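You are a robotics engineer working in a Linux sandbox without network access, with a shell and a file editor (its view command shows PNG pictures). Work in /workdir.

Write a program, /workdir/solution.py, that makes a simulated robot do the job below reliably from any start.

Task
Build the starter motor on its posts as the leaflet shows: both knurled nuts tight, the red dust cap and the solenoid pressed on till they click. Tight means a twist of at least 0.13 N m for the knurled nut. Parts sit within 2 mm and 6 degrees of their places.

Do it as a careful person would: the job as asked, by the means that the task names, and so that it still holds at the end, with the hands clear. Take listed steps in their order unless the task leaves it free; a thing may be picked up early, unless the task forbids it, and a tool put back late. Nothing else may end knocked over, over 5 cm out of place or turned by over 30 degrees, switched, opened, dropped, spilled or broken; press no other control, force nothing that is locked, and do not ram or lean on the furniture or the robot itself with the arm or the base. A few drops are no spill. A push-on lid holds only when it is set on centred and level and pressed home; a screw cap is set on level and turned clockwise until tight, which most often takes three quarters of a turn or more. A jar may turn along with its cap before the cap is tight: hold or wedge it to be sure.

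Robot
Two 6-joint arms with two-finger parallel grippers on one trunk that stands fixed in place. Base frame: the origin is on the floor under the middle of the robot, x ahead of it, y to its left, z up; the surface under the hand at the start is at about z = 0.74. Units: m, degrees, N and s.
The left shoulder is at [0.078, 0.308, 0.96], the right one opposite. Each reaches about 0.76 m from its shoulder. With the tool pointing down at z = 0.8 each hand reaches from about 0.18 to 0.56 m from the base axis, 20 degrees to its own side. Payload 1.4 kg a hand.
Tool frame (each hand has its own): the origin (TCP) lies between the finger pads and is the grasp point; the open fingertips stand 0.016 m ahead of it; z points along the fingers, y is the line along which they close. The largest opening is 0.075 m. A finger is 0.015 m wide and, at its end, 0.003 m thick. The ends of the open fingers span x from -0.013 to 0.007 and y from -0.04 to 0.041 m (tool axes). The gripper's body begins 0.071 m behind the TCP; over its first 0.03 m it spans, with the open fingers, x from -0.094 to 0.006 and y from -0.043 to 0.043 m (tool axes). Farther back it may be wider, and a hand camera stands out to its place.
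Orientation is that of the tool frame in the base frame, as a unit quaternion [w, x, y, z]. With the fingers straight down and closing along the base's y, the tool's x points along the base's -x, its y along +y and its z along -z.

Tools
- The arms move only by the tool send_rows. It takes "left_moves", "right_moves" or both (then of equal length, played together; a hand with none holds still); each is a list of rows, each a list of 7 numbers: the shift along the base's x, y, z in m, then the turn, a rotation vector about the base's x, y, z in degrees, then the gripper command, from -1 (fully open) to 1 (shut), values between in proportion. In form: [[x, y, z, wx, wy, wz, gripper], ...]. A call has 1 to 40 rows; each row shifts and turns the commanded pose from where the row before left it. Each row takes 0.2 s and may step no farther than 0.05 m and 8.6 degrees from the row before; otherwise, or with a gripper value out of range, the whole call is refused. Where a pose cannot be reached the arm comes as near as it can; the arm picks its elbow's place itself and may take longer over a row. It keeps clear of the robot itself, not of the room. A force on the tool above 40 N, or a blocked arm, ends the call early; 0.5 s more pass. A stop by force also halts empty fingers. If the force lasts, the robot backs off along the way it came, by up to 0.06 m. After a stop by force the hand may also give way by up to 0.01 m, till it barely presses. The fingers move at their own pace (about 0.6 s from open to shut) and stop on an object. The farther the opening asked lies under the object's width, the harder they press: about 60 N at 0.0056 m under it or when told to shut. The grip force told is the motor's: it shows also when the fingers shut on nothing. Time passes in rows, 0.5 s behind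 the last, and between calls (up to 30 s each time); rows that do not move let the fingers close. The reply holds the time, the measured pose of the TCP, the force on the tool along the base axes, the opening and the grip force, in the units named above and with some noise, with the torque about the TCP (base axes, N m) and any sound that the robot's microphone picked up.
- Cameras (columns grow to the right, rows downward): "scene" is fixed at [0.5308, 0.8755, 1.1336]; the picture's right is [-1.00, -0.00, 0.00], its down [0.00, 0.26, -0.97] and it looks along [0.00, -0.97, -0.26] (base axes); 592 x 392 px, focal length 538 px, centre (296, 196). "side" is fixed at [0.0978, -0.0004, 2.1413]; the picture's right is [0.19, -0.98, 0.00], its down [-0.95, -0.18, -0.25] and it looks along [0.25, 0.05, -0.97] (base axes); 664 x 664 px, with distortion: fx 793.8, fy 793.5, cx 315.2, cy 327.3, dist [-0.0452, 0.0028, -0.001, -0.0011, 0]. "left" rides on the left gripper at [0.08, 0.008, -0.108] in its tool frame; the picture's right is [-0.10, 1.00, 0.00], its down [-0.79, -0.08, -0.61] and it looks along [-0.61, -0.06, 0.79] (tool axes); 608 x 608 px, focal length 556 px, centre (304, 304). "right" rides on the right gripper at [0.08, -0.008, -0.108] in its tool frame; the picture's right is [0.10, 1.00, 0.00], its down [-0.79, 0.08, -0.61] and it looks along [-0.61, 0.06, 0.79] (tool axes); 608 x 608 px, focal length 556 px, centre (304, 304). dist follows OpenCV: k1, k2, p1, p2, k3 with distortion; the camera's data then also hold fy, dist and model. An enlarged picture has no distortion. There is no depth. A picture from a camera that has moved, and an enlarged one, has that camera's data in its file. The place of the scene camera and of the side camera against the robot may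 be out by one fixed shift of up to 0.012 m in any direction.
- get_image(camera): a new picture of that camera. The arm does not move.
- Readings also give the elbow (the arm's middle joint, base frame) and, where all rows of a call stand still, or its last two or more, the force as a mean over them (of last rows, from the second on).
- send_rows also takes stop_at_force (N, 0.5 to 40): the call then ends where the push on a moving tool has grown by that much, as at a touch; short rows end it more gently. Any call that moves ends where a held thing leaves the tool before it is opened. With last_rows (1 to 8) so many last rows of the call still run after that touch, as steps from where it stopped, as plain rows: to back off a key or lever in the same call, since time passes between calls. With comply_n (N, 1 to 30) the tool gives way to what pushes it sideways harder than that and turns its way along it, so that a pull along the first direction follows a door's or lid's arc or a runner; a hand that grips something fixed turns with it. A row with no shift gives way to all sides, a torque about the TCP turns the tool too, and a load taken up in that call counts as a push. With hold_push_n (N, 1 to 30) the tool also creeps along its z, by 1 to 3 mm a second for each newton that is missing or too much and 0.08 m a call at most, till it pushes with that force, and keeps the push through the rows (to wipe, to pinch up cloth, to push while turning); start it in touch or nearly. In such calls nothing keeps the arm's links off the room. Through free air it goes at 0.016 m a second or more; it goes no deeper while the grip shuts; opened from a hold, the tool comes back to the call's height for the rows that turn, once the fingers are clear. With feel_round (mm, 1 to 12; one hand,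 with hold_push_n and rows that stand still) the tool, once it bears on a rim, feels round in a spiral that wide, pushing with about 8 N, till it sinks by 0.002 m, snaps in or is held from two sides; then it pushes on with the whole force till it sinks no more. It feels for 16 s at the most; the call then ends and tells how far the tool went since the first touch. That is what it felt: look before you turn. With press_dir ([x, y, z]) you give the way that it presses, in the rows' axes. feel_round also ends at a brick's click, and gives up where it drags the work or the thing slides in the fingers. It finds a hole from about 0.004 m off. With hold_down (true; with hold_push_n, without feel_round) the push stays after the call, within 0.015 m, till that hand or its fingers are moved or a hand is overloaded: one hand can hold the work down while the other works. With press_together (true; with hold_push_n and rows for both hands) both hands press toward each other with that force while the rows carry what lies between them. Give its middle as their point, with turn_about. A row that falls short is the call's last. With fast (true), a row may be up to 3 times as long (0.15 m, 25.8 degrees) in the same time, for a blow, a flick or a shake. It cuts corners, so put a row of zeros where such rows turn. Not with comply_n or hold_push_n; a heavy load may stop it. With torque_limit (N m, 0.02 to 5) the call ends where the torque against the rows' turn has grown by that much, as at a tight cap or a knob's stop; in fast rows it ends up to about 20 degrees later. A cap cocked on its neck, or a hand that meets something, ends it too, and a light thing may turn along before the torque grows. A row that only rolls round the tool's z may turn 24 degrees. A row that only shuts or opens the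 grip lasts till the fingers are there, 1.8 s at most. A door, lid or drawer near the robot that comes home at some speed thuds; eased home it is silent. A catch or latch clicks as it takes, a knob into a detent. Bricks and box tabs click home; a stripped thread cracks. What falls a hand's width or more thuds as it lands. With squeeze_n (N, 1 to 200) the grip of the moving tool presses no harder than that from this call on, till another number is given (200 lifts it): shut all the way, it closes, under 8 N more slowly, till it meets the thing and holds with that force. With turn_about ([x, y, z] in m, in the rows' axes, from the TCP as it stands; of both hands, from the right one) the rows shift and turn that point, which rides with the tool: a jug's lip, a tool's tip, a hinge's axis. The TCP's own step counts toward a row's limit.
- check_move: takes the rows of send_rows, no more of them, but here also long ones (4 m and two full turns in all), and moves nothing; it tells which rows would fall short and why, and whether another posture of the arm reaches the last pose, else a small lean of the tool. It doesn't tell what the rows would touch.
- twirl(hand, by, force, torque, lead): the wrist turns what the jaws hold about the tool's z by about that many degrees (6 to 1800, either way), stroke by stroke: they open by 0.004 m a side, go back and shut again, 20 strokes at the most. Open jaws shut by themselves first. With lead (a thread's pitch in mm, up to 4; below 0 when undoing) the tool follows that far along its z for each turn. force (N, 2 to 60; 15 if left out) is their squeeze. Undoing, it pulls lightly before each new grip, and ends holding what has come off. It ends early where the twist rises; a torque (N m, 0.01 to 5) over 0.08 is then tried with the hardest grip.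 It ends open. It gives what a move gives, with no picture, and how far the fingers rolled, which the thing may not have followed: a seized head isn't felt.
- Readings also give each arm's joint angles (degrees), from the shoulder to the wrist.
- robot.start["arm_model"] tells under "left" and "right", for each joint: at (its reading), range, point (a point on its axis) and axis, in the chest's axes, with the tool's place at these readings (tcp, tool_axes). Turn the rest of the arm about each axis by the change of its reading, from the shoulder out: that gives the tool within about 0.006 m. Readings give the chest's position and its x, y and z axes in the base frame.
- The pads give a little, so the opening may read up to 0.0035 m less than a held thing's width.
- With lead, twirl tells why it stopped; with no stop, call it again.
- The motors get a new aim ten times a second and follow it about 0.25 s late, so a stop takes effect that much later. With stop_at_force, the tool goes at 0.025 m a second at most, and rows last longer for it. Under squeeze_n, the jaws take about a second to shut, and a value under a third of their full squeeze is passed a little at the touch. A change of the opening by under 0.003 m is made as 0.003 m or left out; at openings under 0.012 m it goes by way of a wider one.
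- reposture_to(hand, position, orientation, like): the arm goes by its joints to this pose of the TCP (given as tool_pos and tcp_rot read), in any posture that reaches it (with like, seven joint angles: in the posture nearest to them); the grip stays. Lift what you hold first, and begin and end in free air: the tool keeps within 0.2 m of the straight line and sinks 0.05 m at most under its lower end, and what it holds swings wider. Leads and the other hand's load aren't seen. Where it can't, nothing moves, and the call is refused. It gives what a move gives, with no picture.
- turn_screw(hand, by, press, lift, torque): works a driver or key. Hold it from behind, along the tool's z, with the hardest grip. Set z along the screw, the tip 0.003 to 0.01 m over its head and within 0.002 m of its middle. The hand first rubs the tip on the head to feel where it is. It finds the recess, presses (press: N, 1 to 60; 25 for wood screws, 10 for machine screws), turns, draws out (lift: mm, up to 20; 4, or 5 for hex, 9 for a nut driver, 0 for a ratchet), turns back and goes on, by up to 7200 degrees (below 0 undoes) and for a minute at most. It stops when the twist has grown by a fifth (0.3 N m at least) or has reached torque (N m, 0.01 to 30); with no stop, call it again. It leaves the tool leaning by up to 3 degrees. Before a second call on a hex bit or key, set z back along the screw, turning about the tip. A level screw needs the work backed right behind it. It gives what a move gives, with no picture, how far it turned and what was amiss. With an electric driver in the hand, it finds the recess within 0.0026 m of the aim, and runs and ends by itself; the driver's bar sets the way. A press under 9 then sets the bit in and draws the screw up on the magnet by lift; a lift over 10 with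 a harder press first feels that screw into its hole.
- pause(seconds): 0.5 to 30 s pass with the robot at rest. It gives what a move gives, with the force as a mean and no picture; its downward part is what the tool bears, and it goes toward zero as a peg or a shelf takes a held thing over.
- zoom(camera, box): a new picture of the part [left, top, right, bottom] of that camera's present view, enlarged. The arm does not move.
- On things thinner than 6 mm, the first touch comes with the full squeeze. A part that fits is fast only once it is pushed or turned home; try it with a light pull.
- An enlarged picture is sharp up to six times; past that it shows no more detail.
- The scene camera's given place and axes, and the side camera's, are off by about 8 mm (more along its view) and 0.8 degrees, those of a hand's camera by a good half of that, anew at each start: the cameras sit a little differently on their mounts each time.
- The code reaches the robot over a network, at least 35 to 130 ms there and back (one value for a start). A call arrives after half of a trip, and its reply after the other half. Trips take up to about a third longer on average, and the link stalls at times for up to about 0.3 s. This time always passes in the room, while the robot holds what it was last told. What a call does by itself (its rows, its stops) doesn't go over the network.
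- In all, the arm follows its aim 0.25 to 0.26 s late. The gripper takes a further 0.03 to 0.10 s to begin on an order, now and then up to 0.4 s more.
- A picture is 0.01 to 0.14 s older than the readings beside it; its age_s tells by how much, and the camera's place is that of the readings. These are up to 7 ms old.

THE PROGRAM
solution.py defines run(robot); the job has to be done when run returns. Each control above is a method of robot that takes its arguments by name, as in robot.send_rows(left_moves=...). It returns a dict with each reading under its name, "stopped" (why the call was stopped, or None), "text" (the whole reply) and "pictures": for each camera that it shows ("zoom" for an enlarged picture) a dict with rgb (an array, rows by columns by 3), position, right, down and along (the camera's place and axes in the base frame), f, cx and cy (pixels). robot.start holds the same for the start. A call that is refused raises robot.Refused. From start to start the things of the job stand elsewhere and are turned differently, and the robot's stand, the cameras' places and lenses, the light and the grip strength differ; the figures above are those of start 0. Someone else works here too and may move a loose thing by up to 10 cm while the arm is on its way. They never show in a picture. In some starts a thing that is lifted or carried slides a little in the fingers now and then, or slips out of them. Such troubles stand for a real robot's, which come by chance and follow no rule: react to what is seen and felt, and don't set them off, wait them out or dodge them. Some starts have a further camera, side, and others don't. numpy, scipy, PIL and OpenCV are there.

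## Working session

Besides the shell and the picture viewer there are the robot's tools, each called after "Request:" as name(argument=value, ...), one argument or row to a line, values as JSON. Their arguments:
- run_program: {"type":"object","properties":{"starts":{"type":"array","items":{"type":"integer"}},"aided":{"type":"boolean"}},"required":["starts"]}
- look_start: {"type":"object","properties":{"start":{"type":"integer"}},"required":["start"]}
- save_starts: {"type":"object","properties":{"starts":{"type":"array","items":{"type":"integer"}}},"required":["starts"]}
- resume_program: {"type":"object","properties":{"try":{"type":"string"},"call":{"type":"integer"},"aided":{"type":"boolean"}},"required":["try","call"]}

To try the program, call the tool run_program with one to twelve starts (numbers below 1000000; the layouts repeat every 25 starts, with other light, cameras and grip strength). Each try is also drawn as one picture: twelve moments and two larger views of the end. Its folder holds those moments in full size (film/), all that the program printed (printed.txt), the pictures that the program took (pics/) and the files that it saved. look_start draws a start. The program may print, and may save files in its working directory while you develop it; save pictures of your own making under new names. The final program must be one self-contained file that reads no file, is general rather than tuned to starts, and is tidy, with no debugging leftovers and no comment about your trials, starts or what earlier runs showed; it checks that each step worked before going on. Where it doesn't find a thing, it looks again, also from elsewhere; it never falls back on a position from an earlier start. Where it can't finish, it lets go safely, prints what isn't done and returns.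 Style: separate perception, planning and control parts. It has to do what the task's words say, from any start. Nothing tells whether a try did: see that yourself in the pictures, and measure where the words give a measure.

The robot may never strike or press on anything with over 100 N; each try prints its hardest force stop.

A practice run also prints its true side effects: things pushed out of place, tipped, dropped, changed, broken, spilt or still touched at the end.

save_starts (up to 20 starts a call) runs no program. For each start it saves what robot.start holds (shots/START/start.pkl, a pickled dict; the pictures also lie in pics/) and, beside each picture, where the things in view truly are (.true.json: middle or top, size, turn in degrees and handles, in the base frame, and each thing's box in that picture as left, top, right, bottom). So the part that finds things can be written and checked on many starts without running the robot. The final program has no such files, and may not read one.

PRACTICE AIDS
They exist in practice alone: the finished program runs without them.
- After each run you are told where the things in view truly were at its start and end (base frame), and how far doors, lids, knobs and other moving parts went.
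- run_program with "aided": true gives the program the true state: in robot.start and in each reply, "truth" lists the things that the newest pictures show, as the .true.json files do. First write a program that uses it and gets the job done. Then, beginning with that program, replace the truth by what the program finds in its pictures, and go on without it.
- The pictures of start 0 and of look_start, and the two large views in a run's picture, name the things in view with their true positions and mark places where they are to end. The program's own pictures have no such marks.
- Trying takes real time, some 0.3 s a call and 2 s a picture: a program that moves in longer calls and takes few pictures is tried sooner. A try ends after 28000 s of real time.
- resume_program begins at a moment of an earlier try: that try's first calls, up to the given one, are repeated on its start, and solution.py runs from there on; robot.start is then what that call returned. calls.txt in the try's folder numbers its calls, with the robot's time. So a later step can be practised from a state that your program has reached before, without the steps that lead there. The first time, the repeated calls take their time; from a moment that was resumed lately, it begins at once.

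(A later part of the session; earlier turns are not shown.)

Request:
run_program(
  starts=[0,1,2,3,4,5,6,7,9,10,14,15],
)

```text
start 0: the program ran to its end; ended at 60 s after 39 calls; force stops 0; side effects: none; picture: runs/036_start0/film.png
truly, at the start (base frame, m): pinion drive middle [0.488, -0.347, 0.758], turned 39.0 degrees; shift fork middle [0.684, -0.181, 0.748], turned 85.0 degrees; ring gear middle [0.322, 0.226, 0.75], turned -139.0 degrees; planet carrier middle [0.695, -0.278, 0.773], turned -55.0 degrees; planet gear middle [0.367, 0.124, 0.756], turned -55.0 degrees; planet gear middle [0.687, -0.083, 0.744], turned 174.0 degrees; planet gear middle [0.686, 0.054, 0.744], turned -174.0 degrees; gear cover plate middle [0.405, 0.197, 0.758], turned 88.0 degrees; starter armature middle [0.544, 0.31, 0.791], turned -53.0 degrees; field frame middle [0.718, 0.205, 0.77], turned -86.0 degrees; brush plate middle [0.488, 0.134, 0.759], turned -32.0 degrees; end bracket middle [0.497, 0.218, 0.764], turned -90.0 degrees; solenoid plunger middle [0.327, -0.183, 0.762], turned 39.0 degrees; return spring middle [0.601, 0.049, 0.763], turned -164.0 degrees; knurled nut middle [0.335, -0.283, 0.746], turned 30.0 degrees; knurled nut middle [0.495, -0.201, 0.758], turned -52.0 degrees
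truly, at the end (base frame, m): pinion drive middle [0.488, -0.347, 0.758], turned 39.0 degrees; shift fork middle [0.684, -0.181, 0.748], turned 85.0 degrees; ring gear middle [0.322, 0.226, 0.75], turned -139.0 degrees; planet carrier middle [0.695, -0.278, 0.773], turned -55.0 degrees; planet gear middle [0.367, 0.124, 0.756], turned -55.0 degrees; planet gear middle [0.687, -0.083, 0.744], turned 174.0 degrees; planet gear middle [0.686, 0.054, 0.744], turned -174.0 degrees; gear cover plate middle [0.405, 0.197, 0.758], turned 88.0 degrees; starter armature middle [0.544, 0.31, 0.791], turned -53.0 degrees; field frame middle [0.718, 0.205, 0.77], turned -86.0 degrees; brush plate middle [0.488, 0.134, 0.759], turned -32.0 degrees; end bracket middle [0.497, 0.218, 0.764], turned -90.0 degrees; solenoid plunger middle [0.327, -0.183, 0.762], turned 39.0 degrees; return spring middle [0.601, 0.049, 0.763], turned -164.0 degrees; knurled nut middle [0.335, -0.283, 0.746], turned 30.0 degrees; knurled nut middle [0.495, -0.201, 0.758], turned -52.0 degrees

start 1: the program ran to its end; ended at 58 s after 39 calls; force stops 0; side effects: none; picture: runs/036_start1/film.png
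truly, at the start (base frame, m): pinion drive middle [0.481, -0.22, 0.773], turned 127.0 degrees; shift fork middle [0.557, 0.219, 0.76], turned 133.0 degrees; ring gear middle [0.329, 0.314, 0.75], turned -25.0 degrees; planet carrier middle [0.453, -0.318, 0.753], turned -165.0 degrees; planet gear middle [0.558, -0.277, 0.756], turned -31.0 degrees; planet gear middle [0.614, -0.178, 0.747], turned -90.0 degrees; planet gear middle [0.544, -0.238, 0.756], turned 28.0 degrees; gear cover plate middle [0.511, 0.336, 0.746], turned -177.0 degrees; starter armature middle [0.626, -0.011, 0.791], turned -21.0 degrees; field frame middle [0.631, 0.083, 0.786], turned 178.0 degrees; brush plate middle [0.415, 0.101, 0.759], turned -88.0 degrees; end bracket middle [0.389, 0.22, 0.764], turned 89.0 degrees; solenoid plunger middle [0.274, -0.272, 0.762], turned 109.0 degrees; return spring middle [0.517, -0.174, 0.763], turned 177.0 degrees; knurled nut middle [0.638, -0.268, 0.746], turned 7.0 degrees; knurled nut middle [0.309, 0.032, 0.758], turned 48.0 degrees
truly, at the end (base frame, m): pinion drive middle [0.481, -0.22, 0.773], turned 127.0 degrees; shift fork middle [0.557, 0.219, 0.76], turned 133.0 degrees; ring gear middle [0.329, 0.314, 0.75], turned -25.0 degrees; planet carrier middle [0.453, -0.318, 0.753], turned -165.0 degrees; planet gear middle [0.558, -0.277, 0.756], turned -31.0 degrees; planet gear middle [0.614, -0.178, 0.747], turned -90.0 degrees; planet gear middle [0.544, -0.238, 0.756], turned 28.0 degrees; gear cover plate middle [0.511, 0.336, 0.746], turned -177.0 degrees; starter armature middle [0.626, -0.011, 0.791], turned -21.0 degrees; field frame middle [0.631, 0.083, 0.786], turned 178.0 degrees; brush plate middle [0.415, 0.101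, 0.759], turned -88.0 degrees; end bracket middle [0.389, 0.22, 0.764], turned 89.0 degrees; solenoid plunger middle [0.274, -0.272, 0.762], turned 109.0 degrees; return spring middle [0.517, -0.174, 0.763], turned 177.0 degrees; knurled nut middle [0.638, -0.268, 0.746], turned 7.0 degrees; knurled nut middle [0.309, 0.032, 0.758], turned 48.0 degrees

start 2: the program ran to its end; ended at 59 s after 39 calls; force stops 0; side effects: none; picture: runs/036_start2/film.png
truly, at the start (base frame, m): pinion drive middle [0.481, -0.278, 0.758], turned -30.0 degrees; shift fork middle [0.348, 0.314, 0.76], turned -129.0 degrees; ring gear middle [0.278, 0.207, 0.756], turned -160.0 degrees; planet carrier middle [0.613, -0.156, 0.773], turned 174.0 degrees; planet gear middle [0.282, 0.13, 0.744], turned -53.0 degrees; planet gear middle [0.628, -0.076, 0.744], turned -176.0 degrees; planet gear middle [0.569, -0.09, 0.756], turned -19.0 degrees; gear cover plate middle [0.313, -0.003, 0.758], turned -150.0 degrees; starter armature middle [0.592, 0.188, 0.803], turned 51.0 degrees; field frame middle [0.623, 0.299, 0.786], turned 43.0 degrees; brush plate middle [0.454, 0.175, 0.759], turned -90.0 degrees; end bracket middle [0.46, 0.295, 0.764], turned -23.0 degrees; solenoid plunger middle [0.641, 0.103, 0.762], turned -21.0 degrees; return spring middle [0.342, 0.06, 0.763], turned -156.0 degrees; knurled nut middle [0.52, 0.209, 0.758], turned 137.0 degrees; knurled nut middle [0.33, -0.203, 0.758], turned -75.0 degrees
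truly, at the end (base frame, m): pinion drive middle [0.481, -0.278, 0.758], turned -30.0 degrees; shift fork middle [0.348, 0.314, 0.76], turned -129.0 degrees; ring gear middle [0.278, 0.207, 0.756], turned -160.0 degrees; planet carrier middle [0.613, -0.156, 0.773], turned 174.0 degrees; planet gear middle [0.282, 0.13, 0.744], turned -53.0 degrees; planet gear middle [0.628, -0.076, 0.744], turned -176.0 degrees; planet gear middle [0.569, -0.09, 0.756], turned -19.0 degrees; gear cover plate middle [0.313, -0.003, 0.758], turned -150.0 degrees; starter armature middle [0.592, 0.188, 0.803], turned 51.0 degrees; field frame middle [0.623, 0.299, 0.786], turned 43.0 degrees; brush plate middle [0.454, 0.175, 0.759], turned -90.0 degrees; end bracket middle [0.46, 0.295, 0.764], turned -23.0 degrees; solenoid plunger middle [0.641, 0.103, 0.762], turned -21.0 degrees; return spring middle [0.342, 0.06, 0.763], turned -156.0 degrees; knurled nut middle [0.52, 0.209, 0.758], turned 137.0 degrees; knurled nut middle [0.33, -0.203, 0.758], turned -75.0 degrees

start 3: the program ran to its end; ended at 55 s after 39 calls; force stops 0; side effects: none; picture: runs/036_start3/film.png
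truly, at the start (base frame, m): pinion drive middle [0.605, -0.15, 0.761], turned 96.0 degrees; shift fork middle [0.368, 0.008, 0.76], turned -118.0 degrees; ring gear middle [0.333, 0.411, 0.762], turned -19.0 degrees; planet carrier middle [0.424, -0.084, 0.785], turned 11.0 degrees; planet gear middle [0.512, 0.011, 0.756], turned 44.0 degrees; planet gear middle [0.584, 0.112, 0.756], turned -120.0 degrees; planet gear middle [0.53, -0.072, 0.756], turned 30.0 degrees; gear cover plate middle [0.284, 0.059, 0.753], turned -3.0 degrees; starter armature middle [0.271, 0.21, 0.791], turned -61.0 degrees; field frame middle [0.634, 0.336, 0.786], turned -169.0 degrees; brush plate middle [0.46, 0.26, 0.759], turned -126.0 degrees; end bracket middle [0.451, 0.402, 0.764], turned -148.0 degrees; solenoid plunger middle [0.653, -0.05, 0.762], turned 147.0 degrees; return spring middle [0.627, 0.233, 0.746], turned -87.0 degrees; knurled nut middle [0.337, -0.164, 0.746], turned -53.0 degrees; knurled nut middle [0.305, -0.11, 0.758], turned 39.0 degrees
truly, at the end (base frame, m): pinion drive middle [0.605, -0.15, 0.761], turned 96.0 degrees; shift fork middle [0.368, 0.008, 0.76], turned -118.0 degrees; ring gear middle [0.333, 0.411, 0.762], turned -19.0 degrees; planet carrier middle [0.424, -0.084, 0.785], turned 11.0 degrees; planet gear middle [0.512, 0.011, 0.756], turned 44.0 degrees; planet gear middle [0.584, 0.112, 0.756], turned -120.0 degrees; planet gear middle [0.53, -0.072, 0.756], turned 30.0 degrees; gear cover plate middle [0.284, 0.059, 0.753], turned -3.0 degrees; starter armature middle [0.271, 0.21, 0.791], turned -61.0 degrees; field frame middle [0.634, 0.336, 0.786], turned -169.0 degrees; brush plate middle [0.46, 0.26, 0.759], turned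 -126.0 degrees; end bracket middle [0.451, 0.402, 0.764], turned -148.0 degrees; solenoid plunger middle [0.653, -0.05, 0.762], turned 147.0 degrees; return spring middle [0.627, 0.233, 0.746], turned -87.0 degrees; knurled nut middle [0.337, -0.164, 0.746], turned -53.0 degrees; knurled nut middle [0.305, -0.11, 0.758], turned 39.0 degrees

start 4: the program ran to its end; ended at 58 s after 39 calls; force stops 0; side effects: none; picture: runs/036_start4/film.png
truly, at the start (base frame, m): pinion drive middle [0.642, 0.116, 0.761], turned -151.0 degrees; shift fork middle [0.262, 0.194, 0.748], turned -111.0 degrees; ring gear middle [0.277, 0.296, 0.756], turned -75.0 degrees; planet carrier middle [0.553, -0.292, 0.773], turned 41.0 degrees; planet gear middle [0.278, 0.018, 0.744], turned 139.0 degrees; planet gear middle [0.325, -0.051, 0.756], turned -47.0 degrees; planet gear middle [0.38, -0.315, 0.744], turned 133.0 degrees; gear cover plate middle [0.339, 0.131, 0.758], turned -177.0 degrees; starter armature middle [0.531, 0.155, 0.803], turned -126.0 degrees; field frame middle [0.542, 0.3, 0.792], turned 83.0 degrees; brush plate middle [0.439, 0.159, 0.759], turned -68.0 degrees; end bracket middle [0.447, 0.268, 0.764], turned -90.0 degrees; solenoid plunger middle [0.27, -0.126, 0.762], turned -64.0 degrees; return spring middle [0.364, -0.142, 0.763], turned 93.0 degrees; knurled nut middle [0.435, -0.166, 0.758], turned -176.0 degrees; knurled nut middle [0.282, 0.118, 0.746], turned 59.0 degrees
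truly, at the end (base frame, m): pinion drive middle [0.642, 0.116, 0.761], turned -151.0 degrees; shift fork middle [0.262, 0.194, 0.748], turned -111.0 degrees; ring gear middle [0.277, 0.296, 0.756], turned -75.0 degrees; planet carrier middle [0.553, -0.292, 0.773], turned 41.0 degrees; planet gear middle [0.278, 0.018, 0.744], turned 139.0 degrees; planet gear middle [0.325, -0.051, 0.756], turned -47.0 degrees; planet gear middle [0.38, -0.315, 0.744], turned 133.0 degrees; gear cover plate middle [0.339, 0.131, 0.758], turned -177.0 degrees; starter armature middle [0.531, 0.155, 0.803], turned -126.0 degrees; field frame middle [0.542, 0.3, 0.792], turned 83.0 degrees; brush plate middle [0.439, 0.159, 0.759], turned -68.0 degrees; end bracket middle [0.447, 0.268, 0.764], turned -90.0 degrees; solenoid plunger middle [0.27, -0.126, 0.762], turned -64.0 degrees; return spring middle [0.364, -0.142, 0.763], turned 93.0 degrees; knurled nut middle [0.435, -0.166, 0.758], turned -176.0 degrees; knurled nut middle [0.282, 0.118, 0.746], turned 59.0 degrees

start 5: the program ran to its end; ended at 58 s after 39 calls; force stops 0; side effects: none; picture: runs/036_start5/film.png
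truly, at the start (base frame, m): pinion drive middle [0.615, -0.127, 0.761], turned 156.0 degrees; shift fork middle [0.564, 0.025, 0.76], turned -90.0 degrees; ring gear middle [0.323, 0.15, 0.762], turned 129.0 degrees; planet carrier middle [0.572, -0.333, 0.773], turned -18.0 degrees; planet gear middle [0.259, -0.098, 0.744], turned -115.0 degrees; planet gear middle [0.562, 0.151, 0.756], turned 166.0 degrees; planet gear middle [0.56, 0.081, 0.756], turned -108.0 degrees; gear cover plate middle [0.318, -0.02, 0.758], turned 177.0 degrees; starter armature middle [0.632, 0.126, 0.791], turned -103.0 degrees; field frame middle [0.56, 0.215, 0.792], turned -177.0 degrees; brush plate middle [0.491, 0.116, 0.759], turned 158.0 degrees; end bracket middle [0.46, 0.313, 0.752], turned -103.0 degrees; solenoid plunger middle [0.362, -0.332, 0.762], turned -76.0 degrees; return spring middle [0.614, -0.013, 0.746], turned -91.0 degrees; knurled nut middle [0.5, -0.279, 0.758], turned -118.0 degrees; knurled nut middle [0.417, -0.241, 0.758], turned -38.0 degrees
truly, at the end (base frame, m): pinion drive middle [0.615, -0.127, 0.761], turned 156.0 degrees; shift fork middle [0.564, 0.025, 0.76], turned -90.0 degrees; ring gear middle [0.323, 0.15, 0.762], turned 129.0 degrees; planet carrier middle [0.572, -0.333, 0.773], turned -18.0 degrees; planet gear middle [0.259, -0.098, 0.744], turned -115.0 degrees; planet gear middle [0.562, 0.151, 0.756], turned 166.0 degrees; planet gear middle [0.56, 0.081, 0.756], turned -108.0 degrees; gear cover plate middle [0.318, -0.02, 0.758], turned 177.0 degrees; starter armature middle [0.632, 0.126, 0.791], turned -103.0 degrees; field frame middle [0.56, 0.215, 0.792], turned -177.0 degrees; brush plate middle [0.491, 0.116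, 0.759], turned 158.0 degrees; end bracket middle [0.46, 0.313, 0.752], turned -103.0 degrees; solenoid plunger middle [0.362, -0.332, 0.762], turned -76.0 degrees; return spring middle [0.614, -0.013, 0.746], turned -91.0 degrees; knurled nut middle [0.5, -0.279, 0.758], turned -118.0 degrees; knurled nut middle [0.417, -0.241, 0.758], turned -38.0 degrees

start 6: the program ran to its end; ended at 57 s after 39 calls; force stops 0; side effects: none; picture: runs/036_start6/film.png
truly, at the start (base frame, m): pinion drive middle [0.323, 0.106, 0.773], turned 101.0 degrees; shift fork middle [0.598, 0.141, 0.76], turned -89.0 degrees; ring gear middle [0.313, 0.412, 0.75], turned -41.0 degrees; planet carrier middle [0.469, -0.218, 0.753], turned -149.0 degrees; planet gear middle [0.336, 0.162, 0.756], turned -157.0 degrees; planet gear middle [0.532, 0.049, 0.756], turned 87.0 degrees; planet gear middle [0.397, -0.141, 0.756], turned -29.0 degrees; gear cover plate middle [0.377, 0.293, 0.758], turned -161.0 degrees; starter armature middle [0.434, -0.019, 0.803], turned 15.0 degrees; field frame middle [0.271, 0.32, 0.786], turned 128.0 degrees; brush plate middle [0.454, 0.225, 0.759], turned -90.0 degrees; end bracket middle [0.607, 0.27, 0.763], turned -142.0 degrees; solenoid plunger middle [0.652, -0.138, 0.762], turned 80.0 degrees; return spring middle [0.373, 0.177, 0.763], turned 157.0 degrees; knurled nut middle [0.565, -0.147, 0.758], turned 163.0 degrees; knurled nut middle [0.324, -0.2, 0.748], turned -4.0 degrees
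truly, at the end (base frame, m): pinion drive middle [0.323, 0.106, 0.773], turned 101.0 degrees; shift fork middle [0.598, 0.141, 0.76], turned -89.0 degrees; ring gear middle [0.313, 0.412, 0.75], turned -41.0 degrees; planet carrier middle [0.469, -0.218, 0.753], turned -149.0 degrees; planet gear middle [0.336, 0.162, 0.756], turned -157.0 degrees; planet gear middle [0.532, 0.049, 0.756], turned 87.0 degrees; planet gear middle [0.397, -0.141, 0.756], turned -29.0 degrees; gear cover plate middle [0.377, 0.293, 0.758], turned -161.0 degrees; starter armature middle [0.434, -0.019, 0.803], turned 15.0 degrees; field frame middle [0.271, 0.32, 0.786], turned 128.0 degrees; brush plate middle [0.454, 0.225, 0.759], turned -90.0 degrees; end bracket middle [0.607, 0.27, 0.763], turned -142.0 degrees; solenoid plunger middle [0.652, -0.138, 0.762], turned 80.0 degrees; return spring middle [0.373, 0.177, 0.763], turned 157.0 degrees; knurled nut middle [0.565, -0.147, 0.758], turned 163.0 degrees; knurled nut middle [0.324, -0.2, 0.748], turned -4.0 degrees

start 7: the program ran to its end; ended at 55 s after 39 calls; force stops 0; side effects: none; picture: runs/036_start7/film.png
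truly, at the start (base frame, m): pinion drive middle [0.485, -0.337, 0.761], turned 173.0 degrees; shift fork middle [0.515, -0.136, 0.76], turned 175.0 degrees; ring gear middle [0.257, 0.284, 0.757], turned -145.0 degrees; planet carrier middle [0.274, -0.043, 0.785], turned -16.0 degrees; planet gear middle [0.276, -0.26, 0.756], turned -61.0 degrees; planet gear middle [0.233, 0.106, 0.744], turned 134.0 degrees; planet gear middle [0.464, 0.065, 0.756], turned 66.0 degrees; gear cover plate middle [0.282, 0.165, 0.758], turned 4.0 degrees; starter armature middle [0.569, 0.115, 0.791], turned -138.0 degrees; field frame middle [0.545, 0.224, 0.792], turned -18.0 degrees; brush plate middle [0.372, 0.165, 0.759], turned -15.0 degrees; end bracket middle [0.398, 0.274, 0.761], turned 68.0 degrees; solenoid plunger middle [0.579, -0.096, 0.762], turned -124.0 degrees; return spring middle [0.472, -0.053, 0.763], turned -96.0 degrees; knurled nut middle [0.224, -0.087, 0.746], turned 180.0 degrees; knurled nut middle [0.219, -0.166, 0.746], turned 61.0 degrees
truly, at the end (base frame, m): pinion drive middle [0.485, -0.337, 0.761], turned 173.0 degrees; shift fork middle [0.515, -0.136, 0.76], turned 175.0 degrees; ring gear middle [0.257, 0.284, 0.757], turned -145.0 degrees; planet carrier middle [0.274, -0.043, 0.785], turned -16.0 degrees; planet gear middle [0.276, -0.26, 0.756], turned -61.0 degrees; planet gear middle [0.233, 0.106, 0.744], turned 134.0 degrees; planet gear middle [0.464, 0.065, 0.756], turned 66.0 degrees; gear cover plate middle [0.282, 0.165, 0.758], turned 4.0 degrees; starter armature middle [0.569, 0.115, 0.791], turned -138.0 degrees; field frame middle [0.545, 0.224, 0.792], turned -18.0 degrees; brush plate middle [0.372, 0.165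, 0.759], turned -15.0 degrees; end bracket middle [0.398, 0.274, 0.761], turned 68.0 degrees; solenoid plunger middle [0.579, -0.096, 0.762], turned -124.0 degrees; return spring middle [0.472, -0.053, 0.763], turned -96.0 degrees; knurled nut middle [0.224, -0.087, 0.746], turned 180.0 degrees; knurled nut middle [0.219, -0.166, 0.746], turned 61.0 degrees

start 9: the program ran to its end; ended at 55 s after 39 calls; force stops 0; side effects: none; picture: runs/036_start9/film.png
truly, at the start (base frame, m): pinion drive middle [0.44, -0.28, 0.757], turned -172.0 degrees; shift fork middle [0.283, 0.04, 0.748], turned -81.0 degrees; ring gear middle [0.311, 0.327, 0.758], turned 43.0 degrees; planet carrier middle [0.627, 0.148, 0.773], turned -94.0 degrees; planet gear middle [0.587, -0.008, 0.756], turned 106.0 degrees; planet gear middle [0.259, -0.168, 0.744], turned 63.0 degrees; planet gear middle [0.624, -0.082, 0.744], turned -121.0 degrees; gear cover plate middle [0.292, -0.055, 0.754], turned -75.0 degrees; starter armature middle [0.304, 0.197, 0.803], turned 89.0 degrees; field frame middle [0.548, 0.073, 0.792], turned -61.0 degrees; brush plate middle [0.454, 0.175, 0.759], turned -90.0 degrees; end bracket middle [0.447, 0.268, 0.764], turned -90.0 degrees; solenoid plunger middle [0.271, -0.198, 0.751], turned -178.0 degrees; return spring middle [0.656, -0.118, 0.751], turned -84.0 degrees; knurled nut middle [0.368, -0.268, 0.746], turned -61.0 degrees; knurled nut middle [0.666, -0.051, 0.746], turned -86.0 degrees
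truly, at the end (base frame, m): pinion drive middle [0.44, -0.28, 0.757], turned -172.0 degrees; shift fork middle [0.283, 0.04, 0.748], turned -81.0 degrees; ring gear middle [0.311, 0.327, 0.758], turned 43.0 degrees; planet carrier middle [0.627, 0.148, 0.773], turned -94.0 degrees; planet gear middle [0.587, -0.008, 0.756], turned 106.0 degrees; planet gear middle [0.259, -0.168, 0.744], turned 63.0 degrees; planet gear middle [0.624, -0.082, 0.744], turned -121.0 degrees; gear cover plate middle [0.292, -0.055, 0.754], turned -75.0 degrees; starter armature middle [0.304, 0.197, 0.803], turned 89.0 degrees; field frame middle [0.548, 0.073, 0.792], turned -61.0 degrees; brush plate middle [0.454, 0.175, 0.759], turned -90.0 degrees; end bracket middle [0.447, 0.268, 0.764], turned -90.0 degrees; solenoid plunger middle [0.271, -0.198, 0.751], turned -178.0 degrees; return spring middle [0.656, -0.118, 0.751], turned -84.0 degrees; knurled nut middle [0.368, -0.268, 0.746], turned -61.0 degrees; knurled nut middle [0.666, -0.051, 0.746], turned -86.0 degrees

start 10: the program ran to its end; ended at 57 s after 39 calls; force stops 0; side effects: none; picture: runs/036_start10/film.png
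truly, at the start (base frame, m): pinion drive middle [0.589, -0.282, 0.761], turned 68.0 degrees; shift fork middle [0.676, -0.177, 0.755], turned 161.0 degrees; ring gear middle [0.442, 0.309, 0.762], turned 52.0 degrees; planet carrier middle [0.464, -0.152, 0.785], turned 60.0 degrees; planet gear middle [0.336, -0.3, 0.744], turned 101.0 degrees; planet gear middle [0.678, -0.046, 0.744], turned -118.0 degrees; planet gear middle [0.453, -0.222, 0.756], turned -149.0 degrees; gear cover plate middle [0.365, 0.41, 0.746], turned 165.0 degrees; starter armature middle [0.359, 0.135, 0.803], turned -174.0 degrees; field frame middle [0.706, 0.127, 0.77], turned -93.0 degrees; brush plate middle [0.495, 0.216, 0.759], turned -177.0 degrees; end bracket middle [0.566, 0.356, 0.752], turned -89.0 degrees; solenoid plunger middle [0.41, 0.205, 0.774], turned 81.0 degrees; return spring middle [0.589, 0.08, 0.763], turned -4.0 degrees; knurled nut middle [0.327, -0.19, 0.746], turned -131.0 degrees; knurled nut middle [0.326, 0.04, 0.746], turned -48.0 degrees
truly, at the end (base frame, m): pinion drive middle [0.589, -0.282, 0.761], turned 68.0 degrees; shift fork middle [0.676, -0.177, 0.755], turned 161.0 degrees; ring gear middle [0.442, 0.309, 0.762], turned 52.0 degrees; planet carrier middle [0.464, -0.152, 0.785], turned 60.0 degrees; planet gear middle [0.678, -0.046, 0.744], turned -118.0 degrees; planet gear middle [0.453, -0.222, 0.756], turned -149.0 degrees; gear cover plate middle [0.365, 0.41, 0.746], turned 165.0 degrees; starter armature middle [0.359, 0.135, 0.803], turned -174.0 degrees; field frame middle [0.706, 0.127, 0.77], turned -93.0 degrees; brush plate middle [0.495, 0.216, 0.759], turned -177.0 degrees; end bracket middle [0.566, 0.356,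 0.752], turned -89.0 degrees; solenoid plunger middle [0.41, 0.205, 0.774], turned 81.0 degrees; return spring middle [0.589, 0.08, 0.763], turned -4.0 degrees; knurled nut middle [0.327, -0.19, 0.746], turned -131.0 degrees; knurled nut middle [0.326, 0.04, 0.746], turned -48.0 degrees; dust cap middle [0.372, -0.028, 0.758], turned -138.0 degrees

start 14: the program ran to its end; ended at 55 s after 39 calls; force stops 0; side effects: none; picture: runs/036_start14/film.png
truly, at the start (base frame, m): pinion drive middle [0.587, -0.008, 0.773], turned -81.0 degrees; shift fork middle [0.537, 0.08, 0.76], turned 85.0 degrees; ring gear middle [0.631, 0.275, 0.75], turned -85.0 degrees; planet carrier middle [0.622, -0.149, 0.773], turned -59.0 degrees; planet gear middle [0.638, -0.072, 0.744], turned 168.0 degrees; planet gear middle [0.276, 0.005, 0.744], turned -175.0 degrees; planet gear middle [0.412, -0.115, 0.756], turned 114.0 degrees; gear cover plate middle [0.303, 0.225, 0.758], turned 111.0 degrees; starter armature middle [0.478, 0.412, 0.791], turned -55.0 degrees; field frame middle [0.593, 0.195, 0.792], turned 98.0 degrees; brush plate middle [0.401, 0.239, 0.759], turned -68.0 degrees; end bracket middle [0.339, 0.371, 0.763], turned 45.0 degrees; solenoid plunger middle [0.52, -0.083, 0.774], turned -64.0 degrees; return spring middle [0.335, 0.119, 0.763], turned 123.0 degrees; knurled nut middle [0.275, -0.082, 0.746], turned 27.0 degrees; knurled nut middle [0.319, 0.044, 0.758], turned -117.0 degrees
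truly, at the end (base frame, m): pinion drive middle [0.587, -0.008, 0.773], turned -81.0 degrees; shift fork middle [0.537, 0.08, 0.76], turned 85.0 degrees; ring gear middle [0.631, 0.275, 0.75], turned -85.0 degrees; planet carrier middle [0.622, -0.149, 0.773], turned -59.0 degrees; planet gear middle [0.638, -0.072, 0.744], turned 168.0 degrees; planet gear middle [0.276, 0.005, 0.744], turned -175.0 degrees; planet gear middle [0.412, -0.115, 0.756], turned 114.0 degrees; gear cover plate middle [0.303, 0.225, 0.758], turned 111.0 degrees; starter armature middle [0.478, 0.412, 0.791], turned -55.0 degrees; field frame middle [0.593, 0.195, 0.792], turned 98.0 degrees; brush plate middle [0.401, 0.239, 0.759], turned -68.0 degrees; end bracket middle [0.339, 0.371, 0.763], turned 45.0 degrees; solenoid plunger middle [0.52, -0.083, 0.774], turned -64.0 degrees; return spring middle [0.335, 0.119, 0.763], turned 123.0 degrees; knurled nut middle [0.275, -0.082, 0.746], turned 27.0 degrees; knurled nut middle [0.319, 0.044, 0.758], turned -117.0 degrees

start 15: the program ran to its end; ended at 56 s after 39 calls; force stops 0; side effects: none; picture: runs/036_start15/film.png
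truly, at the start (base frame, m): pinion drive middle [0.47, -0.082, 0.773], turned -152.0 degrees; shift fork middle [0.686, 0.321, 0.748], turned 111.0 degrees; ring gear middle [0.381, 0.282, 0.762], turned 43.0 degrees; planet carrier middle [0.688, -0.191, 0.773], turned -166.0 degrees; planet gear middle [0.348, 0.017, 0.747], turned -90.0 degrees; planet gear middle [0.345, -0.214, 0.744], turned 135.0 degrees; planet gear middle [0.333, -0.118, 0.744], turned -66.0 degrees; gear cover plate middle [0.327, 0.201, 0.751], turned -3.0 degrees; starter armature middle [0.552, 0.41, 0.791], turned 49.0 degrees; field frame middle [0.705, 0.13, 0.77], turned 87.0 degrees; brush plate middle [0.478, 0.214, 0.759], turned 176.0 degrees; end bracket middle [0.497, 0.318, 0.764], turned -90.0 degrees; solenoid plunger middle [0.323, -0.04, 0.762], turned -135.0 degrees; return spring middle [0.318, 0.082, 0.751], turned -21.0 degrees; knurled nut middle [0.402, -0.09, 0.758], turned 71.0 degrees; knurled nut middle [0.368, 0.092, 0.758], turned 3.0 degrees
truly, at the end (base frame, m): pinion drive middle [0.47, -0.082, 0.773], turned -152.0 degrees; shift fork middle [0.686, 0.321, 0.748], turned 111.0 degrees; ring gear middle [0.381, 0.282, 0.762], turned 43.0 degrees; planet carrier middle [0.688, -0.191, 0.773], turned -166.0 degrees; planet gear middle [0.348, 0.017, 0.747], turned -90.0 degrees; planet gear middle [0.345, -0.214, 0.744], turned 135.0 degrees; planet gear middle [0.333, -0.118, 0.744], turned -66.0 degrees; gear cover plate middle [0.327, 0.201, 0.751], turned -3.0 degrees; starter armature middle [0.552, 0.41, 0.791], turned 49.0 degrees; field frame middle [0.705, 0.13, 0.77], turned 87.0 degrees; brush plate middle [0.478, 0.214, 0.759], turned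 176.0 degrees; end bracket middle [0.497, 0.318, 0.764], turned -90.0 degrees; solenoid plunger middle [0.323, -0.04, 0.762], turned -135.0 degrees; return spring middle [0.318, 0.082, 0.751], turned -21.0 degrees; knurled nut middle [0.402, -0.09, 0.758], turned 71.0 degrees; knurled nut middle [0.368, 0.092, 0.758], turned 3.0 degrees
```

```bash
cd /workdir; tail -qn1 runs/036_start*/notes.txt; cat runs/036_start1/notes.txt
```

```text
real 56 in calls 45
real 58 in calls 49
real 54 in calls 44
real 54 in calls 43
real 56 in calls 44
real 56 in calls 45
real 57 in calls 46
real 55 in calls 44
real 54 in calls 44
real 52 in calls 42
real 52 in calls 42
real 56 in calls 45
  1 5.6 housing hand left score [0.78] n [1474]
  2 10.1 housing hand left score [0.79] n [1682]
  3 13.6 housing hand left score [0.81] n [1480]
  4 20.5 housing hand right score [0.75] n [1494]
  5 25.1 housing hand right score [0.8] n [1675]
  6 28.6 housing hand right score [0.76] n [1482]
cal real 27 in calls 21
right [ 0.26 -0.07  0.75] True [ 0.16 -0.24  1.08] [ 0.24  0.62 -0.75] 31.3
right [ 0.45 -0.1   0.75] True [ 0.31 -0.23  1.08] [ 0.33  0.55 -0.77] 33.4
right [ 0.64 -0.07  0.75] True [ 0.51 -0.21  1.08] [ 0.27  0.54 -0.8 ] 35.5
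right [ 0.64 -0.27  0.75] True [ 0.45 -0.32  1.07] [ 0.48  0.33 -0.81] 37.6
right [ 0.45 -0.28  0.75] True [ 0.28 -0.38  1.08] [ 0.52  0.41 -0.75] 39.7
right [ 0.26 -0.28  0.75] True [ 0.17 -0.45  1.08] [ 0.31  0.6  -0.74] 41.8
left [0.26 0.1  0.75] True [0.13 0.24 1.08] [ 0.55 -0.3  -0.78] 47.1
left [0.45 0.12 0.75] True [0.27 0.17 1.08] [ 0.65 -0.05 -0.75] 49.2
left [0.64 0.1  0.75] True [0.46 0.15 1.08] [ 0.58  0.06 -0.82] 51.5
left [0.64 0.3  0.75] True [0.47 0.21 1.08] [ 0.43  0.44 -0.79] 53.6
left [0.45 0.32 0.75] True [0.31 0.18 1.08] [ 0.44  0.51 -0.74] 55.7
left [0.26 0.32 0.75] True [0.13 0.18 1.08] [ 0.5   0.46 -0.73] 57.8
real 58 in calls 49
```

Request:
resume_program(
  try="034_start87",
  call=529,
  aided=true,
)

```text
start 87: the program ran to its end; ended at 1209 s after 252 calls; force stops 0; side effects: st nut1 is still touched; picture: runs/037_start87/film.png
truly, at the start (base frame, m): pinion drive middle [0.624, 0.023, 0.761], turned -26.0 degrees; shift fork middle [0.6, 0.102, 0.76], turned 170.0 degrees; ring gear middle [0.332, 0.312, 0.762], turned 48.0 degrees; planet carrier middle [0.458, -0.085, 0.785], turned -14.0 degrees; planet gear middle [0.65, -0.07, 0.744], turned -172.0 degrees; planet gear middle [0.577, 0.041, 0.756], turned 63.0 degrees; planet gear middle [0.276, -0.086, 0.744], turned 23.0 degrees; gear cover plate middle [0.637, 0.171, 0.746], turned -16.0 degrees; starter armature middle [0.29, 0.138, 0.791], turned 11.0 degrees; field frame middle [0.552, 0.268, 0.792], turned -90.0 degrees; brush plate middle [0.395, 0.151, 0.759], turned -155.0 degrees; end bracket middle [0.438, 0.314, 0.764], turned -174.0 degrees; solenoid plunger middle [0.304, -0.274, 0.762], turned -178.0 degrees; return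 spring middle [0.563, -0.14, 0.763], turned -96.0 degrees; knurled nut middle [0.508, -0.102, 0.758], turned -40.0 degrees; knurled nut middle [0.276, -0.179, 0.746], turned 28.0 degrees
truly, at the end (base frame, m): shift fork middle [0.421, 0.018, 0.807], turned -101.0 degrees; field frame middle [0.43, 0.048, 0.853], turned -131.0 degrees; brush plate middle [0.433, 0.051, 0.896], turned 79.0 degrees; end bracket middle [0.434, 0.052, 0.907], turned 78.0 degrees; solenoid plunger middle [0.304, -0.274, 0.762], turned -178.0 degrees; return spring middle [0.562, -0.14, 0.763], turned -96.0 degrees; knurled nut middle [0.397, 0.06, 0.917], turned -29.0 degrees; knurled nut middle [0.472, 0.045, 0.912], turned 26.0 degrees; dust cap middle [0.435, 0.052, 0.916], turned -106.0 degrees; starter solenoid coil middle [0.631, -0.194, 0.761], turned 68.0 degrees; starter nose housing middle [0.424, 0.023, 0.839], turned -101.0 degrees; blue work board middle [0.451, 0.04, 0.774], turned -90.0 degrees; starter motor leaflet middle [0.794, 0.031, 0.873], turned -93.0 degrees
```

```bash
cd /workdir; cut -c1-230 runs/037_start87/notes.txt | sed 's/ t [^ ].*sent.*//' | awk 'NR<400' | cut -c1-200
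```

```text
STEP 13 call 531 real 1 in calls 1
312 774.3 == kind knurled nut hand left cost 4.0 tilt -130 lift 0.0 direct True
313 785.2 locate score [0.86] n [115] moved [-1.25 -6.79  0.7  -0.03  0.74 -0.11]
314 788.1 at grip miss [ 0.33 -0.61 -0.16 -0.12  0.04  0.27]
315 790.0 shut width 0.0168 miss [-0.09  0.05 -1.1  -0.07  0.15  0.22]
316 801.5 load score [0.65 0.5 ] n [96 44] anchors [0.73 0.78] moved [-1.31  0.61  1.98  2.01  4.44  0.28]
317 801.5 miss miss [ 3.76 -3.16 -8.4  -2.67 -4.26 -0.04] foot [ -3.51   3.08 181.4 ]
318 808.2 load score [0.67 0.48] n [98 38] anchors [0.74 0.77] moved [-0.79  0.47 -0.05  0.42  1.25  0.12]
319 808.2 miss miss [-0.09  0.06  1.1  -1.22 -3.1  -0.62] foot [  0.31  -0.19 171.9 ]
320 813.9 load score [0.66 0.55] n [99 34] anchors [0.73 0.78] moved [-0.27  0.24  0.08 -0.39 -0.03  0.12]
321 813.9 miss miss [ 0.5  -0.28  0.8   0.01 -1.69 -0.78] foot [ -0.29   0.15 172.2 ]
322 815.6 swing foot [ -0.36   0.31 170.73] strain [-0.1   0.6  -0.35  0.45 -0.03 -0.04]
323 816.6 swing foot [ -0.5    0.38 164.56] strain [-0.13  0.25 -0.4   0.64 -0.1  -0.04]
324 819.0 after score [0.76 0.8 ] n [115 115] moved [-0.37  0.12  0.24 -0.21  0.6   0.9 ] anchors [np.float64(0.6900463040579505), np.float64(0.7622681064940672)]
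strokes left 20 160 8
325 831.8 nut score [0.76 0.78] n [115 116] moved [-0.26  0.06  5.76 -0.4   0.15  0.07] anchors [np.float64(0.7000816302355248), np.float64(0.7049354137487508)]
326 840.2 stroke k 0 w 0.0162 twist 0.008 s6 -0.17 miss [ 2.89  0.27 -0.27 -0.18 -0.55  0.  ] T [0.01, -0.03, 0.05] t 
327 848.4 stroke k 1 w 0.0171 twist 0.004 s6 -0.24 miss [ 3.21  1.01  2.2  -0.38 -0.99  0.02] T [-0.06, -0.09, 0.02] t 
328 856.8 stroke k 2 w 0.0162 twist 0.047 s6 -0.34 miss [ 2.58 -0.02 -0.18 -0.45 -0.32 -0.09] T [-0.05, -0.15, 0.02] t 
329 860.3 nut score [0.76 0.71] n [115  89] moved [-0.1   0.05  4.62 -0.58  0.15  0.02] anchors [np.float64(0.7022160477248317), np.float64(0.7389164893592849)]
330 865.2 stroke k 3 w 0.0162 twist 0.029 s6 -0.15 miss [ 3.4   3.65  1.96  0.28 -0.51  0.28] T [-0.03, -0.06, 0.06] t 
331 873.2 stroke k 4 w 0.0171 twist 0.037 s6 -0.26 miss [ 2.27  2.4  -1.68  0.18 -0.12  0.08] T [0.09, 0.0, 0.1] t 
332 881.0 stroke k 5 w 0.0162 twist 0.044 s6 -0.38 miss [ 2.56  2.08 -2.49  0.17 -0.36 -0.09] T [-0.04, -0.06, 0.02] t 
333 884.4 nut score [0.76 0.67] n [115  91] moved [ 0.09 -0.14  3.07 -0.47  0.21 -0.01] anchors [np.float64(0.7437556676871878), np.float64(0.744227690185566)]
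334 889.4 stroke k 6 w 0.0171 twist 0.039 s6 -0.32 miss [ 1.87  1.89 -3.73  0.38 -0.15 -0.12] T [-0.08, -0.08, 0.01] t 
335 897.1 stroke k 7 w 0.0159 twist 0.032 s6 -0.34 miss [ 1.76  2.03 -4.12  0.17 -0.12 -0.07] T [-0.01, -0.02, 0.02] t 
336 905.2 stroke k 8 w 0.0171 twist 0.028 s6 -0.33 miss [ 2.11  2.37 -3.79  0.2  -0.2  -0.03] T [0.01, -0.04, 0.02] t 
337 908.6 nut score [0.79 0.69] n [115  93] moved [ 0.08 -0.13  1.73 -0.53  0.16 -0.01] anchors [np.float64(0.7079837816844916), np.float64(0.7544279126674381)]
338 913.8 stroke k 9 w 0.0159 twist 0.07 s6 -0.51 miss [ 1.94  1.58 -3.18  0.03 -0.15 -0.22] T [-0.03, -0.06, -0.02] t 
339 922.4 stroke k 10 w 0.0171 twist -0.007 s6 -0.21 miss [ 2.38  2.95 -1.63  0.14 -0.58  0.12] T [0.05, -0.04, 0.01] t 
340 930.4 stroke k 11 w 0.0162 twist 0.062 s6 -0.49 miss [ 1.81  1.97 -1.61 -0.   -0.38 -0.2 ] T [0.03, -0.05, 0.05] t 
341 933.9 nut score [0.86 0.84] n [103  84] moved [-0.01 -0.06  0.43 -0.34  0.08  0.  ] anchors [np.float64(0.6876559491188293), np.float64(0.7483810044094106)]
342 938.9 stroke k 12 w 0.0171 twist 0.042 s6 -0.23 miss [ 2.32  2.28 -0.12  0.46 -0.42 -0.04] T [0.03, -0.06, 0.04] t 
343 942.5 nut score [0.84 0.74] n [103  90] moved [-0.09  0.04  0.05 -0.4   0.14  0.02] anchors [np.float64(0.6783629985876769), np.float64(0.7219953326846421)]
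344 945.1 shut w 0.0162 twist 0.02 s6 -0.01 miss [ 0.16 -0.31 -1.03 -0.37 -0.    0.05] T [-0.03, -0.02, 0.01] t 
345 946.2 tighten sq 10 i_ 1 w 0.0162 twist -0.005 s6 -0.02 miss [ 0.18  0.28 -1.23 -0.03  0.31  0.09] T [0.08, 0.02, 0.01] t 
346 947.2 tighten sq 10 i_ 2 w 0.0162 twist 0.107 s6 -0.51 miss [ 0.22  0.39 -1.06 -0.1   0.23 -0.37] T [0.01, 0.02, 0.05] t 
347 948.4 tighten sq 10 i_ 4 w 0.0162 twist 0.126 s6 -0.55 miss [ 0.24  0.47 -1.22 -0.22  0.15 -0.4 ] T [0.1, 0.02, 0.07] t 
348 949.9 tighten sq 10 i_ 8 w 0.0162 twist 0.057 s6 -0.25 miss [ 0.04  0.92 -1.13  0.01 -0.01 -0.15] T [0.03, -0.01, 0.04] t 
349 951.5 tighten sq 10 i_ 14 w 0.0162 twist 0.064 s6 -0.38 miss [ 0.34  1.85 -0.73  0.18 -0.1  -0.18] T [0.08, 0.02, 0.05] t 
350 953.8 tighten sq 10 i_ 24 w 0.0162 twist 0.047 s6 -0.34 miss [ 1.65  2.21  0.05  0.4  -0.3  -0.06] T [0.01, -0.04, 0.05] t 
351 956.8 nut score [0.86 0.75] n [102  74] moved [-0.2   0.1  -0.22 -0.46 -0.02  0.04] anchors [np.float64(0.6884170344026509), np.float64(0.7040228475107408)]
352 959.3 shut w 0.0168 twist -0.004 s6 0.04 miss [ 0.12 -0.42 -0.06  0.   -0.   -0.04] T [0.04, 0.0, 0.02] t 
353 960.4 tighten sq 20 i_ 1 w 0.0168 twist 0.088 s6 -0.38 miss [-0.28 -0.24 -0.57 -0.09  0.03 -0.37] T [0.03, -0.01, 0.05] t 
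354 961.5 tighten sq 20 i_ 2 w 0.0168 twist 0.114 s6 -0.55 miss [-0.48 -0.27 -0.7  -0.01  0.2  -0.54] T [0.12, 0.1, 0.07] t 
355 962.7 tighten sq 20 i_ 4 w 0.0168 twist 0.146 s6 -0.65 miss [-0.65  0.05 -0.45 -0.35  0.24 -0.55] T [0.0, -0.05, 0.06] t 
356 964.1 tighten sq 20 i_ 8 w 0.0168 twist 0.088 s6 -0.5 miss [-0.56  0.83 -0.07  0.21  0.31 -0.44] T [-0.03, -0.06, 0.03] t 
357 965.8 tighten sq 20 i_ 14 w 0.0168 twist 0.065 s6 -0.4 miss [-1.06  1.89 -0.26  0.34  0.14 -0.29] T [0.02, -0.03, 0.06] t 
358 968.5 nut score [0.88 0.64] n [102  82] moved [-0.19  0.13 -1.01 -0.27 -0.    0.03] anchors [np.float64(0.6423764455499245), np.float64(0.6608425853725409)]
STEP 14 call 656 real 646 in calls 637
359 971.8 == kind knurled nut hand right cost 4.0 tilt -130 lift 0.0 direct True
360 982.2 locate score [0.82] n [115] moved [-0.64 -0.64 -0.37 -0.55  0.59 -0.  ]
361 986.1 at grip miss [ 0.52 -0.26  0.16  0.56 -0.28 -0.21]
362 988.1 shut width 0.0159 miss [-0.08 -0.17 -0.33  0.5  -0.15 -0.15]
363 1000.4 load score [0.79 0.49] n [95 47] anchors [0.65 0.7 ] moved [-1.24 -0.99 -0.22 -3.73  3.69  0.02]
364 1000.4 miss miss [ 2.44  1.15 -6.    3.76 -4.05 -0.04] foot [ -2.29  -0.94 179.  ]
365 1007.6 load score [0.62 0.39] n [94 47] anchors [0.65 0.7 ] moved [ 0.05  0.16  0.52  0.15  0.22 -0.13]
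366 1007.6 miss miss [ 0.86  0.65  2.38  2.37 -2.16 -0.26] foot [ -0.71  -0.46 170.62]
367 1013.7 load score [0.62 0.33] n [94 48] anchors [0.65 0.7 ] moved [ 0.08  0.12  0.09  0.36  0.05 -0.13]
368 1013.7 miss miss [ 0.29  0.19 -0.08  1.16 -1.26 -0.17] foot [ -0.13  -0.   173.08]
369 1015.4 swing foot [ -0.72  -0.66 170.48] strain [ 0.04  0.58 -0.28  0.09 -0.05 -0.08]
370 1016.4 swing foot [ -0.66  -0.46 166.04] strain [ 0.03  0.41 -0.25  0.21 -0.06 -0.08]
371 1017.5 swing foot [ -0.94  -0.24 165.33] strain [-0.08  0.45 -0.29  0.28 -0.08 -0.1 ]
372 1019.7 after score [0.79 0.74] n [115 115] moved [-0.63  0.46 -0.51  0.37  0.55  3.1 ] anchors [np.float64(0.660955900046757), np.float64(0.6768873480689627)]
strokes left 0 220 0
373 1037.4 nut score [0.82 0.8 ] n [114 116] moved [-0.29  0.14  4.43 -0.54 -0.07  0.05] anchors [np.float64(0.7159788387488816), np.float64(0.6512901167256379)]
374 1044.7 stroke k 0 w 0.0171 twist 0.084 s6 -0.56 miss [ 1.27  0.03  0.73 -0.25 -0.58 -0.51] T [0.07, -0.04, 0.04] t 
375 1053.8 stroke k 1 w 0.0171 twist 0.088 s6 -0.5 miss [-1.33 -1.14  0.53 -0.2  -0.06 -0.68] T [-0.04, -0.06, 0.09] t 
376 1062.9 stroke k 2 w 0.0162 twist 0.105 s6 -0.62 miss [-0.69 -1.14  0.54 -0.11 -0.47 -0.89] T [-0.05, -0.05, 0.04] t 
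377 1067.0 nut score [0.28 0.76] n [102 103] moved [-0.12  0.01  2.47 -0.85  0.18  0.03] anchors [np.float64(0.47516649409444717), np.float64(0.5523101518815574)]
378 1072.8 stroke k 3 w 0.0165 twist 1.241 s6 -6.51 miss [-5.27  0.73  3.45  0.74  0.92 -6.84] T [0.8, 0.27, 1.38] t 
379 1082.5 stroke k 4 w 0.0 twist 0.021 s6 0.26 miss [-11.78   5.21  -3.26   1.41   2.37  -0.09] T [-0.03, 0.01, 0.07] t 
380 1092.2 stroke k 5 w 0.0 twist 0.049 s6 0.07 miss [-12.81   2.14  -2.2    0.77   2.53  -0.45] T [0.03, 0.03, 0.03] t 
381 1096.3 motor score [0.48] n [161] moved [ -5.13 -33.07  -0.    -0.     0.    -9.  ]
382 1096.3 motor score [0.27] n [190] moved [ -5.76 -31.22  -0.    -0.     0.    11.97]
383 1096.3 nut score [0.12 0.39] n [115 116] moved [-0.03  0.03  1.4  -0.13  0.02 -0.  ] anchors [np.float64(0.21149446804965227), np.float64(0.20207792021862298)]
384 1102.9 stroke k 6 w 0.0006 twist 0.037 s6 0.07 miss [-12.22   1.81  -3.29   0.53   2.53  -0.35] T [-0.04, -0.05, 0.05] t 
385 1112.5 stroke k 7 w 0.0 twist 0.008 s6 0.24 miss [-12.67   1.5   -2.27   0.44   2.47  -0.25] T [-0.06, -0.03, 0.04] t 
386 1121.4 stroke k 8 w 0.0159 twist 0.064 s6 -0.23 miss [-13.78  -7.4    2.74  -1.64   2.24  -1.16] T [-0.06, -0.1, 0.03] t 
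387 1125.5 motor score [0.34] n [191] moved [  7.38  -5.86   0.     0.     0.   -13.03]
388 1125.5 motor score [0.34] n [336] moved [-0.19 -7.15 -0.   -0.01  0.01 -9.41]
389 1125.5 nut score [0.16 0.36] n [112 114] moved [-0.02  0.03 -0.33  0.01 -0.07 -0.  ] anchors [np.float64(0.2734964851927869), np.float64(0.2626461728894)]
390 1131.8 stroke k 9 w 0.0159 twist 0.077 s6 -0.3 miss [-15.09  -8.67   2.3   -1.71   2.32  -1.44] T [0.03, -0.03, 0.06] t 
391 1141.1 stroke k 10 w 0.0162 twist 0.045 s6 -0.23 miss [-3.75 -1.71 -0.57 -0.23  0.39 -0.57] T [-0.07, 0.02, 0.03] t 
392 1150.1 stroke k 11 w 0.0162 twist 0.108 s6 -0.5 miss [-5.01 -1.95  0.81 -0.14  0.5  -0.99] T [-0.11, 0.02, 0.06] t 
393 1154.2 motor score [0.35] n [191] moved [  6.07  -8.56   0.     0.     0.   -11.51]
394 1154.2 motor score [0.3] n [308] moved [-2.39 -8.82  0.01  0.    0.   -5.37]
395 1154.2 nut score [0.18 0.28] n [111  98] moved [-0.02  0.01 -2.29  0.    0.08  0.  ] anchors [np.float64(0.27457139892052246), np.float64(0.2692047592061762)]
396 1160.9 stroke k 12 w 0.0162 twist -0.005 s6 0.1 miss [-5.45 -2.13 -0.69 -0.18  0.75 -0.37] T [-0.03, -0.04, 0.03] t 
397 1170.1 stroke k 13 w 0.0162 twist 0.012 s6 0.07 miss [-6.14 -2.47  1.02 -0.17  0.9  -0.46] T [-0.06, 0.02, 0.06] t 
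398 1179.6 stroke k 14 w 0.0162 twist 0.073 s6 -0.3 miss [-6.18 -2.31 -0.95 -0.17  1.16 -0.73] T [-0.02, 0.01, 0.09] t 
399 1183.7 motor score [0.42] n [192] moved [  3.38 -12.54   0.     0.     0.   -11.82]
400 1183.7 motor score [0.31] n [317] moved [ -2.34 -11.95   0.     0.     0.    -8.3 ]
401 1183.7 nut score [0.21 0.38] n [115 116] moved [ 0.03 -0.02  1.76  0.16  0.07  0.01] anchors [np.float64(0.2624594365396658), np.float64(0.2524857761221802)]
402 1190.6 stroke k 15 w 0.0168 twist 0.065 s6 -0.27 miss [-2.83 -0.54 -1.07  0.13  0.8  -0.4 ] T [-0.01, -0.02, 0.08] t 
403 1200.0 stroke k 16 w 0.0165 twist 0.034 s6 -0.13 miss [-3.48 -0.4  -1.69  0.06  0.71 -0.31] T [0.02, 0.04, 0.07] t 
404 1209.4 stopped text ['stopped in row 10 (left hand): the held thing left the tool; the commanded pose is now the measured one']
Traceback (most recent call last):
  File "/workdir/dev/devjob.py", line 84, in drive
    if i<last: job.build(STEPS[i])
               ~~~~~~~~~^^^^^^^^^^
  File "/workdir/dev/exp1.py", line 32, in build
    if step.kind is NUT: tighten(self,step,step.seat[0]<0)
                         ~~~~~~~^^^^^^^^^^^^^^^^^^^^^^^^^^
  File "/workdir/dev/exp1.py", line 17, in tighten
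    rig.shut(hand,10); T.swing(0,n); say('stroke',n,k=k)
                       ~~~~~~~^^^^^
  File "/workdir/src/o_insertion.py", line 257, in swing
    self.rig.follow(self.hand, self.stroke[rows], pace=3.0, fast=True, rest=1, **options)
    ~~~~~~~~~~~~~~~^^^^^^^^^^^^^^^^^^^^^^^^^^^^^^^^^^^^^^^^^^^^^^^^^^^^^^^^^^^^^^^^^^^^^^
  File "/workdir/src/j_arms.py", line 207, in follow
    self.play({hand: self.arms[hand].aims_along(self.motor_angles(hand, tools))}, **options)
    ~~~~~~~~~^^^^^^^^^^^^^^^^^^^^^^^^^^^^^^^^^^^^^^^^^^^^^^^^^^^^^^^^^^^^^^^^^^^^^^^^^^^^^^^
  File "/workdir/src/j_arms.py", line 185, in play
    raise Stuck("a move was cut short")
j_arms.Stuck: a move was cut short
```

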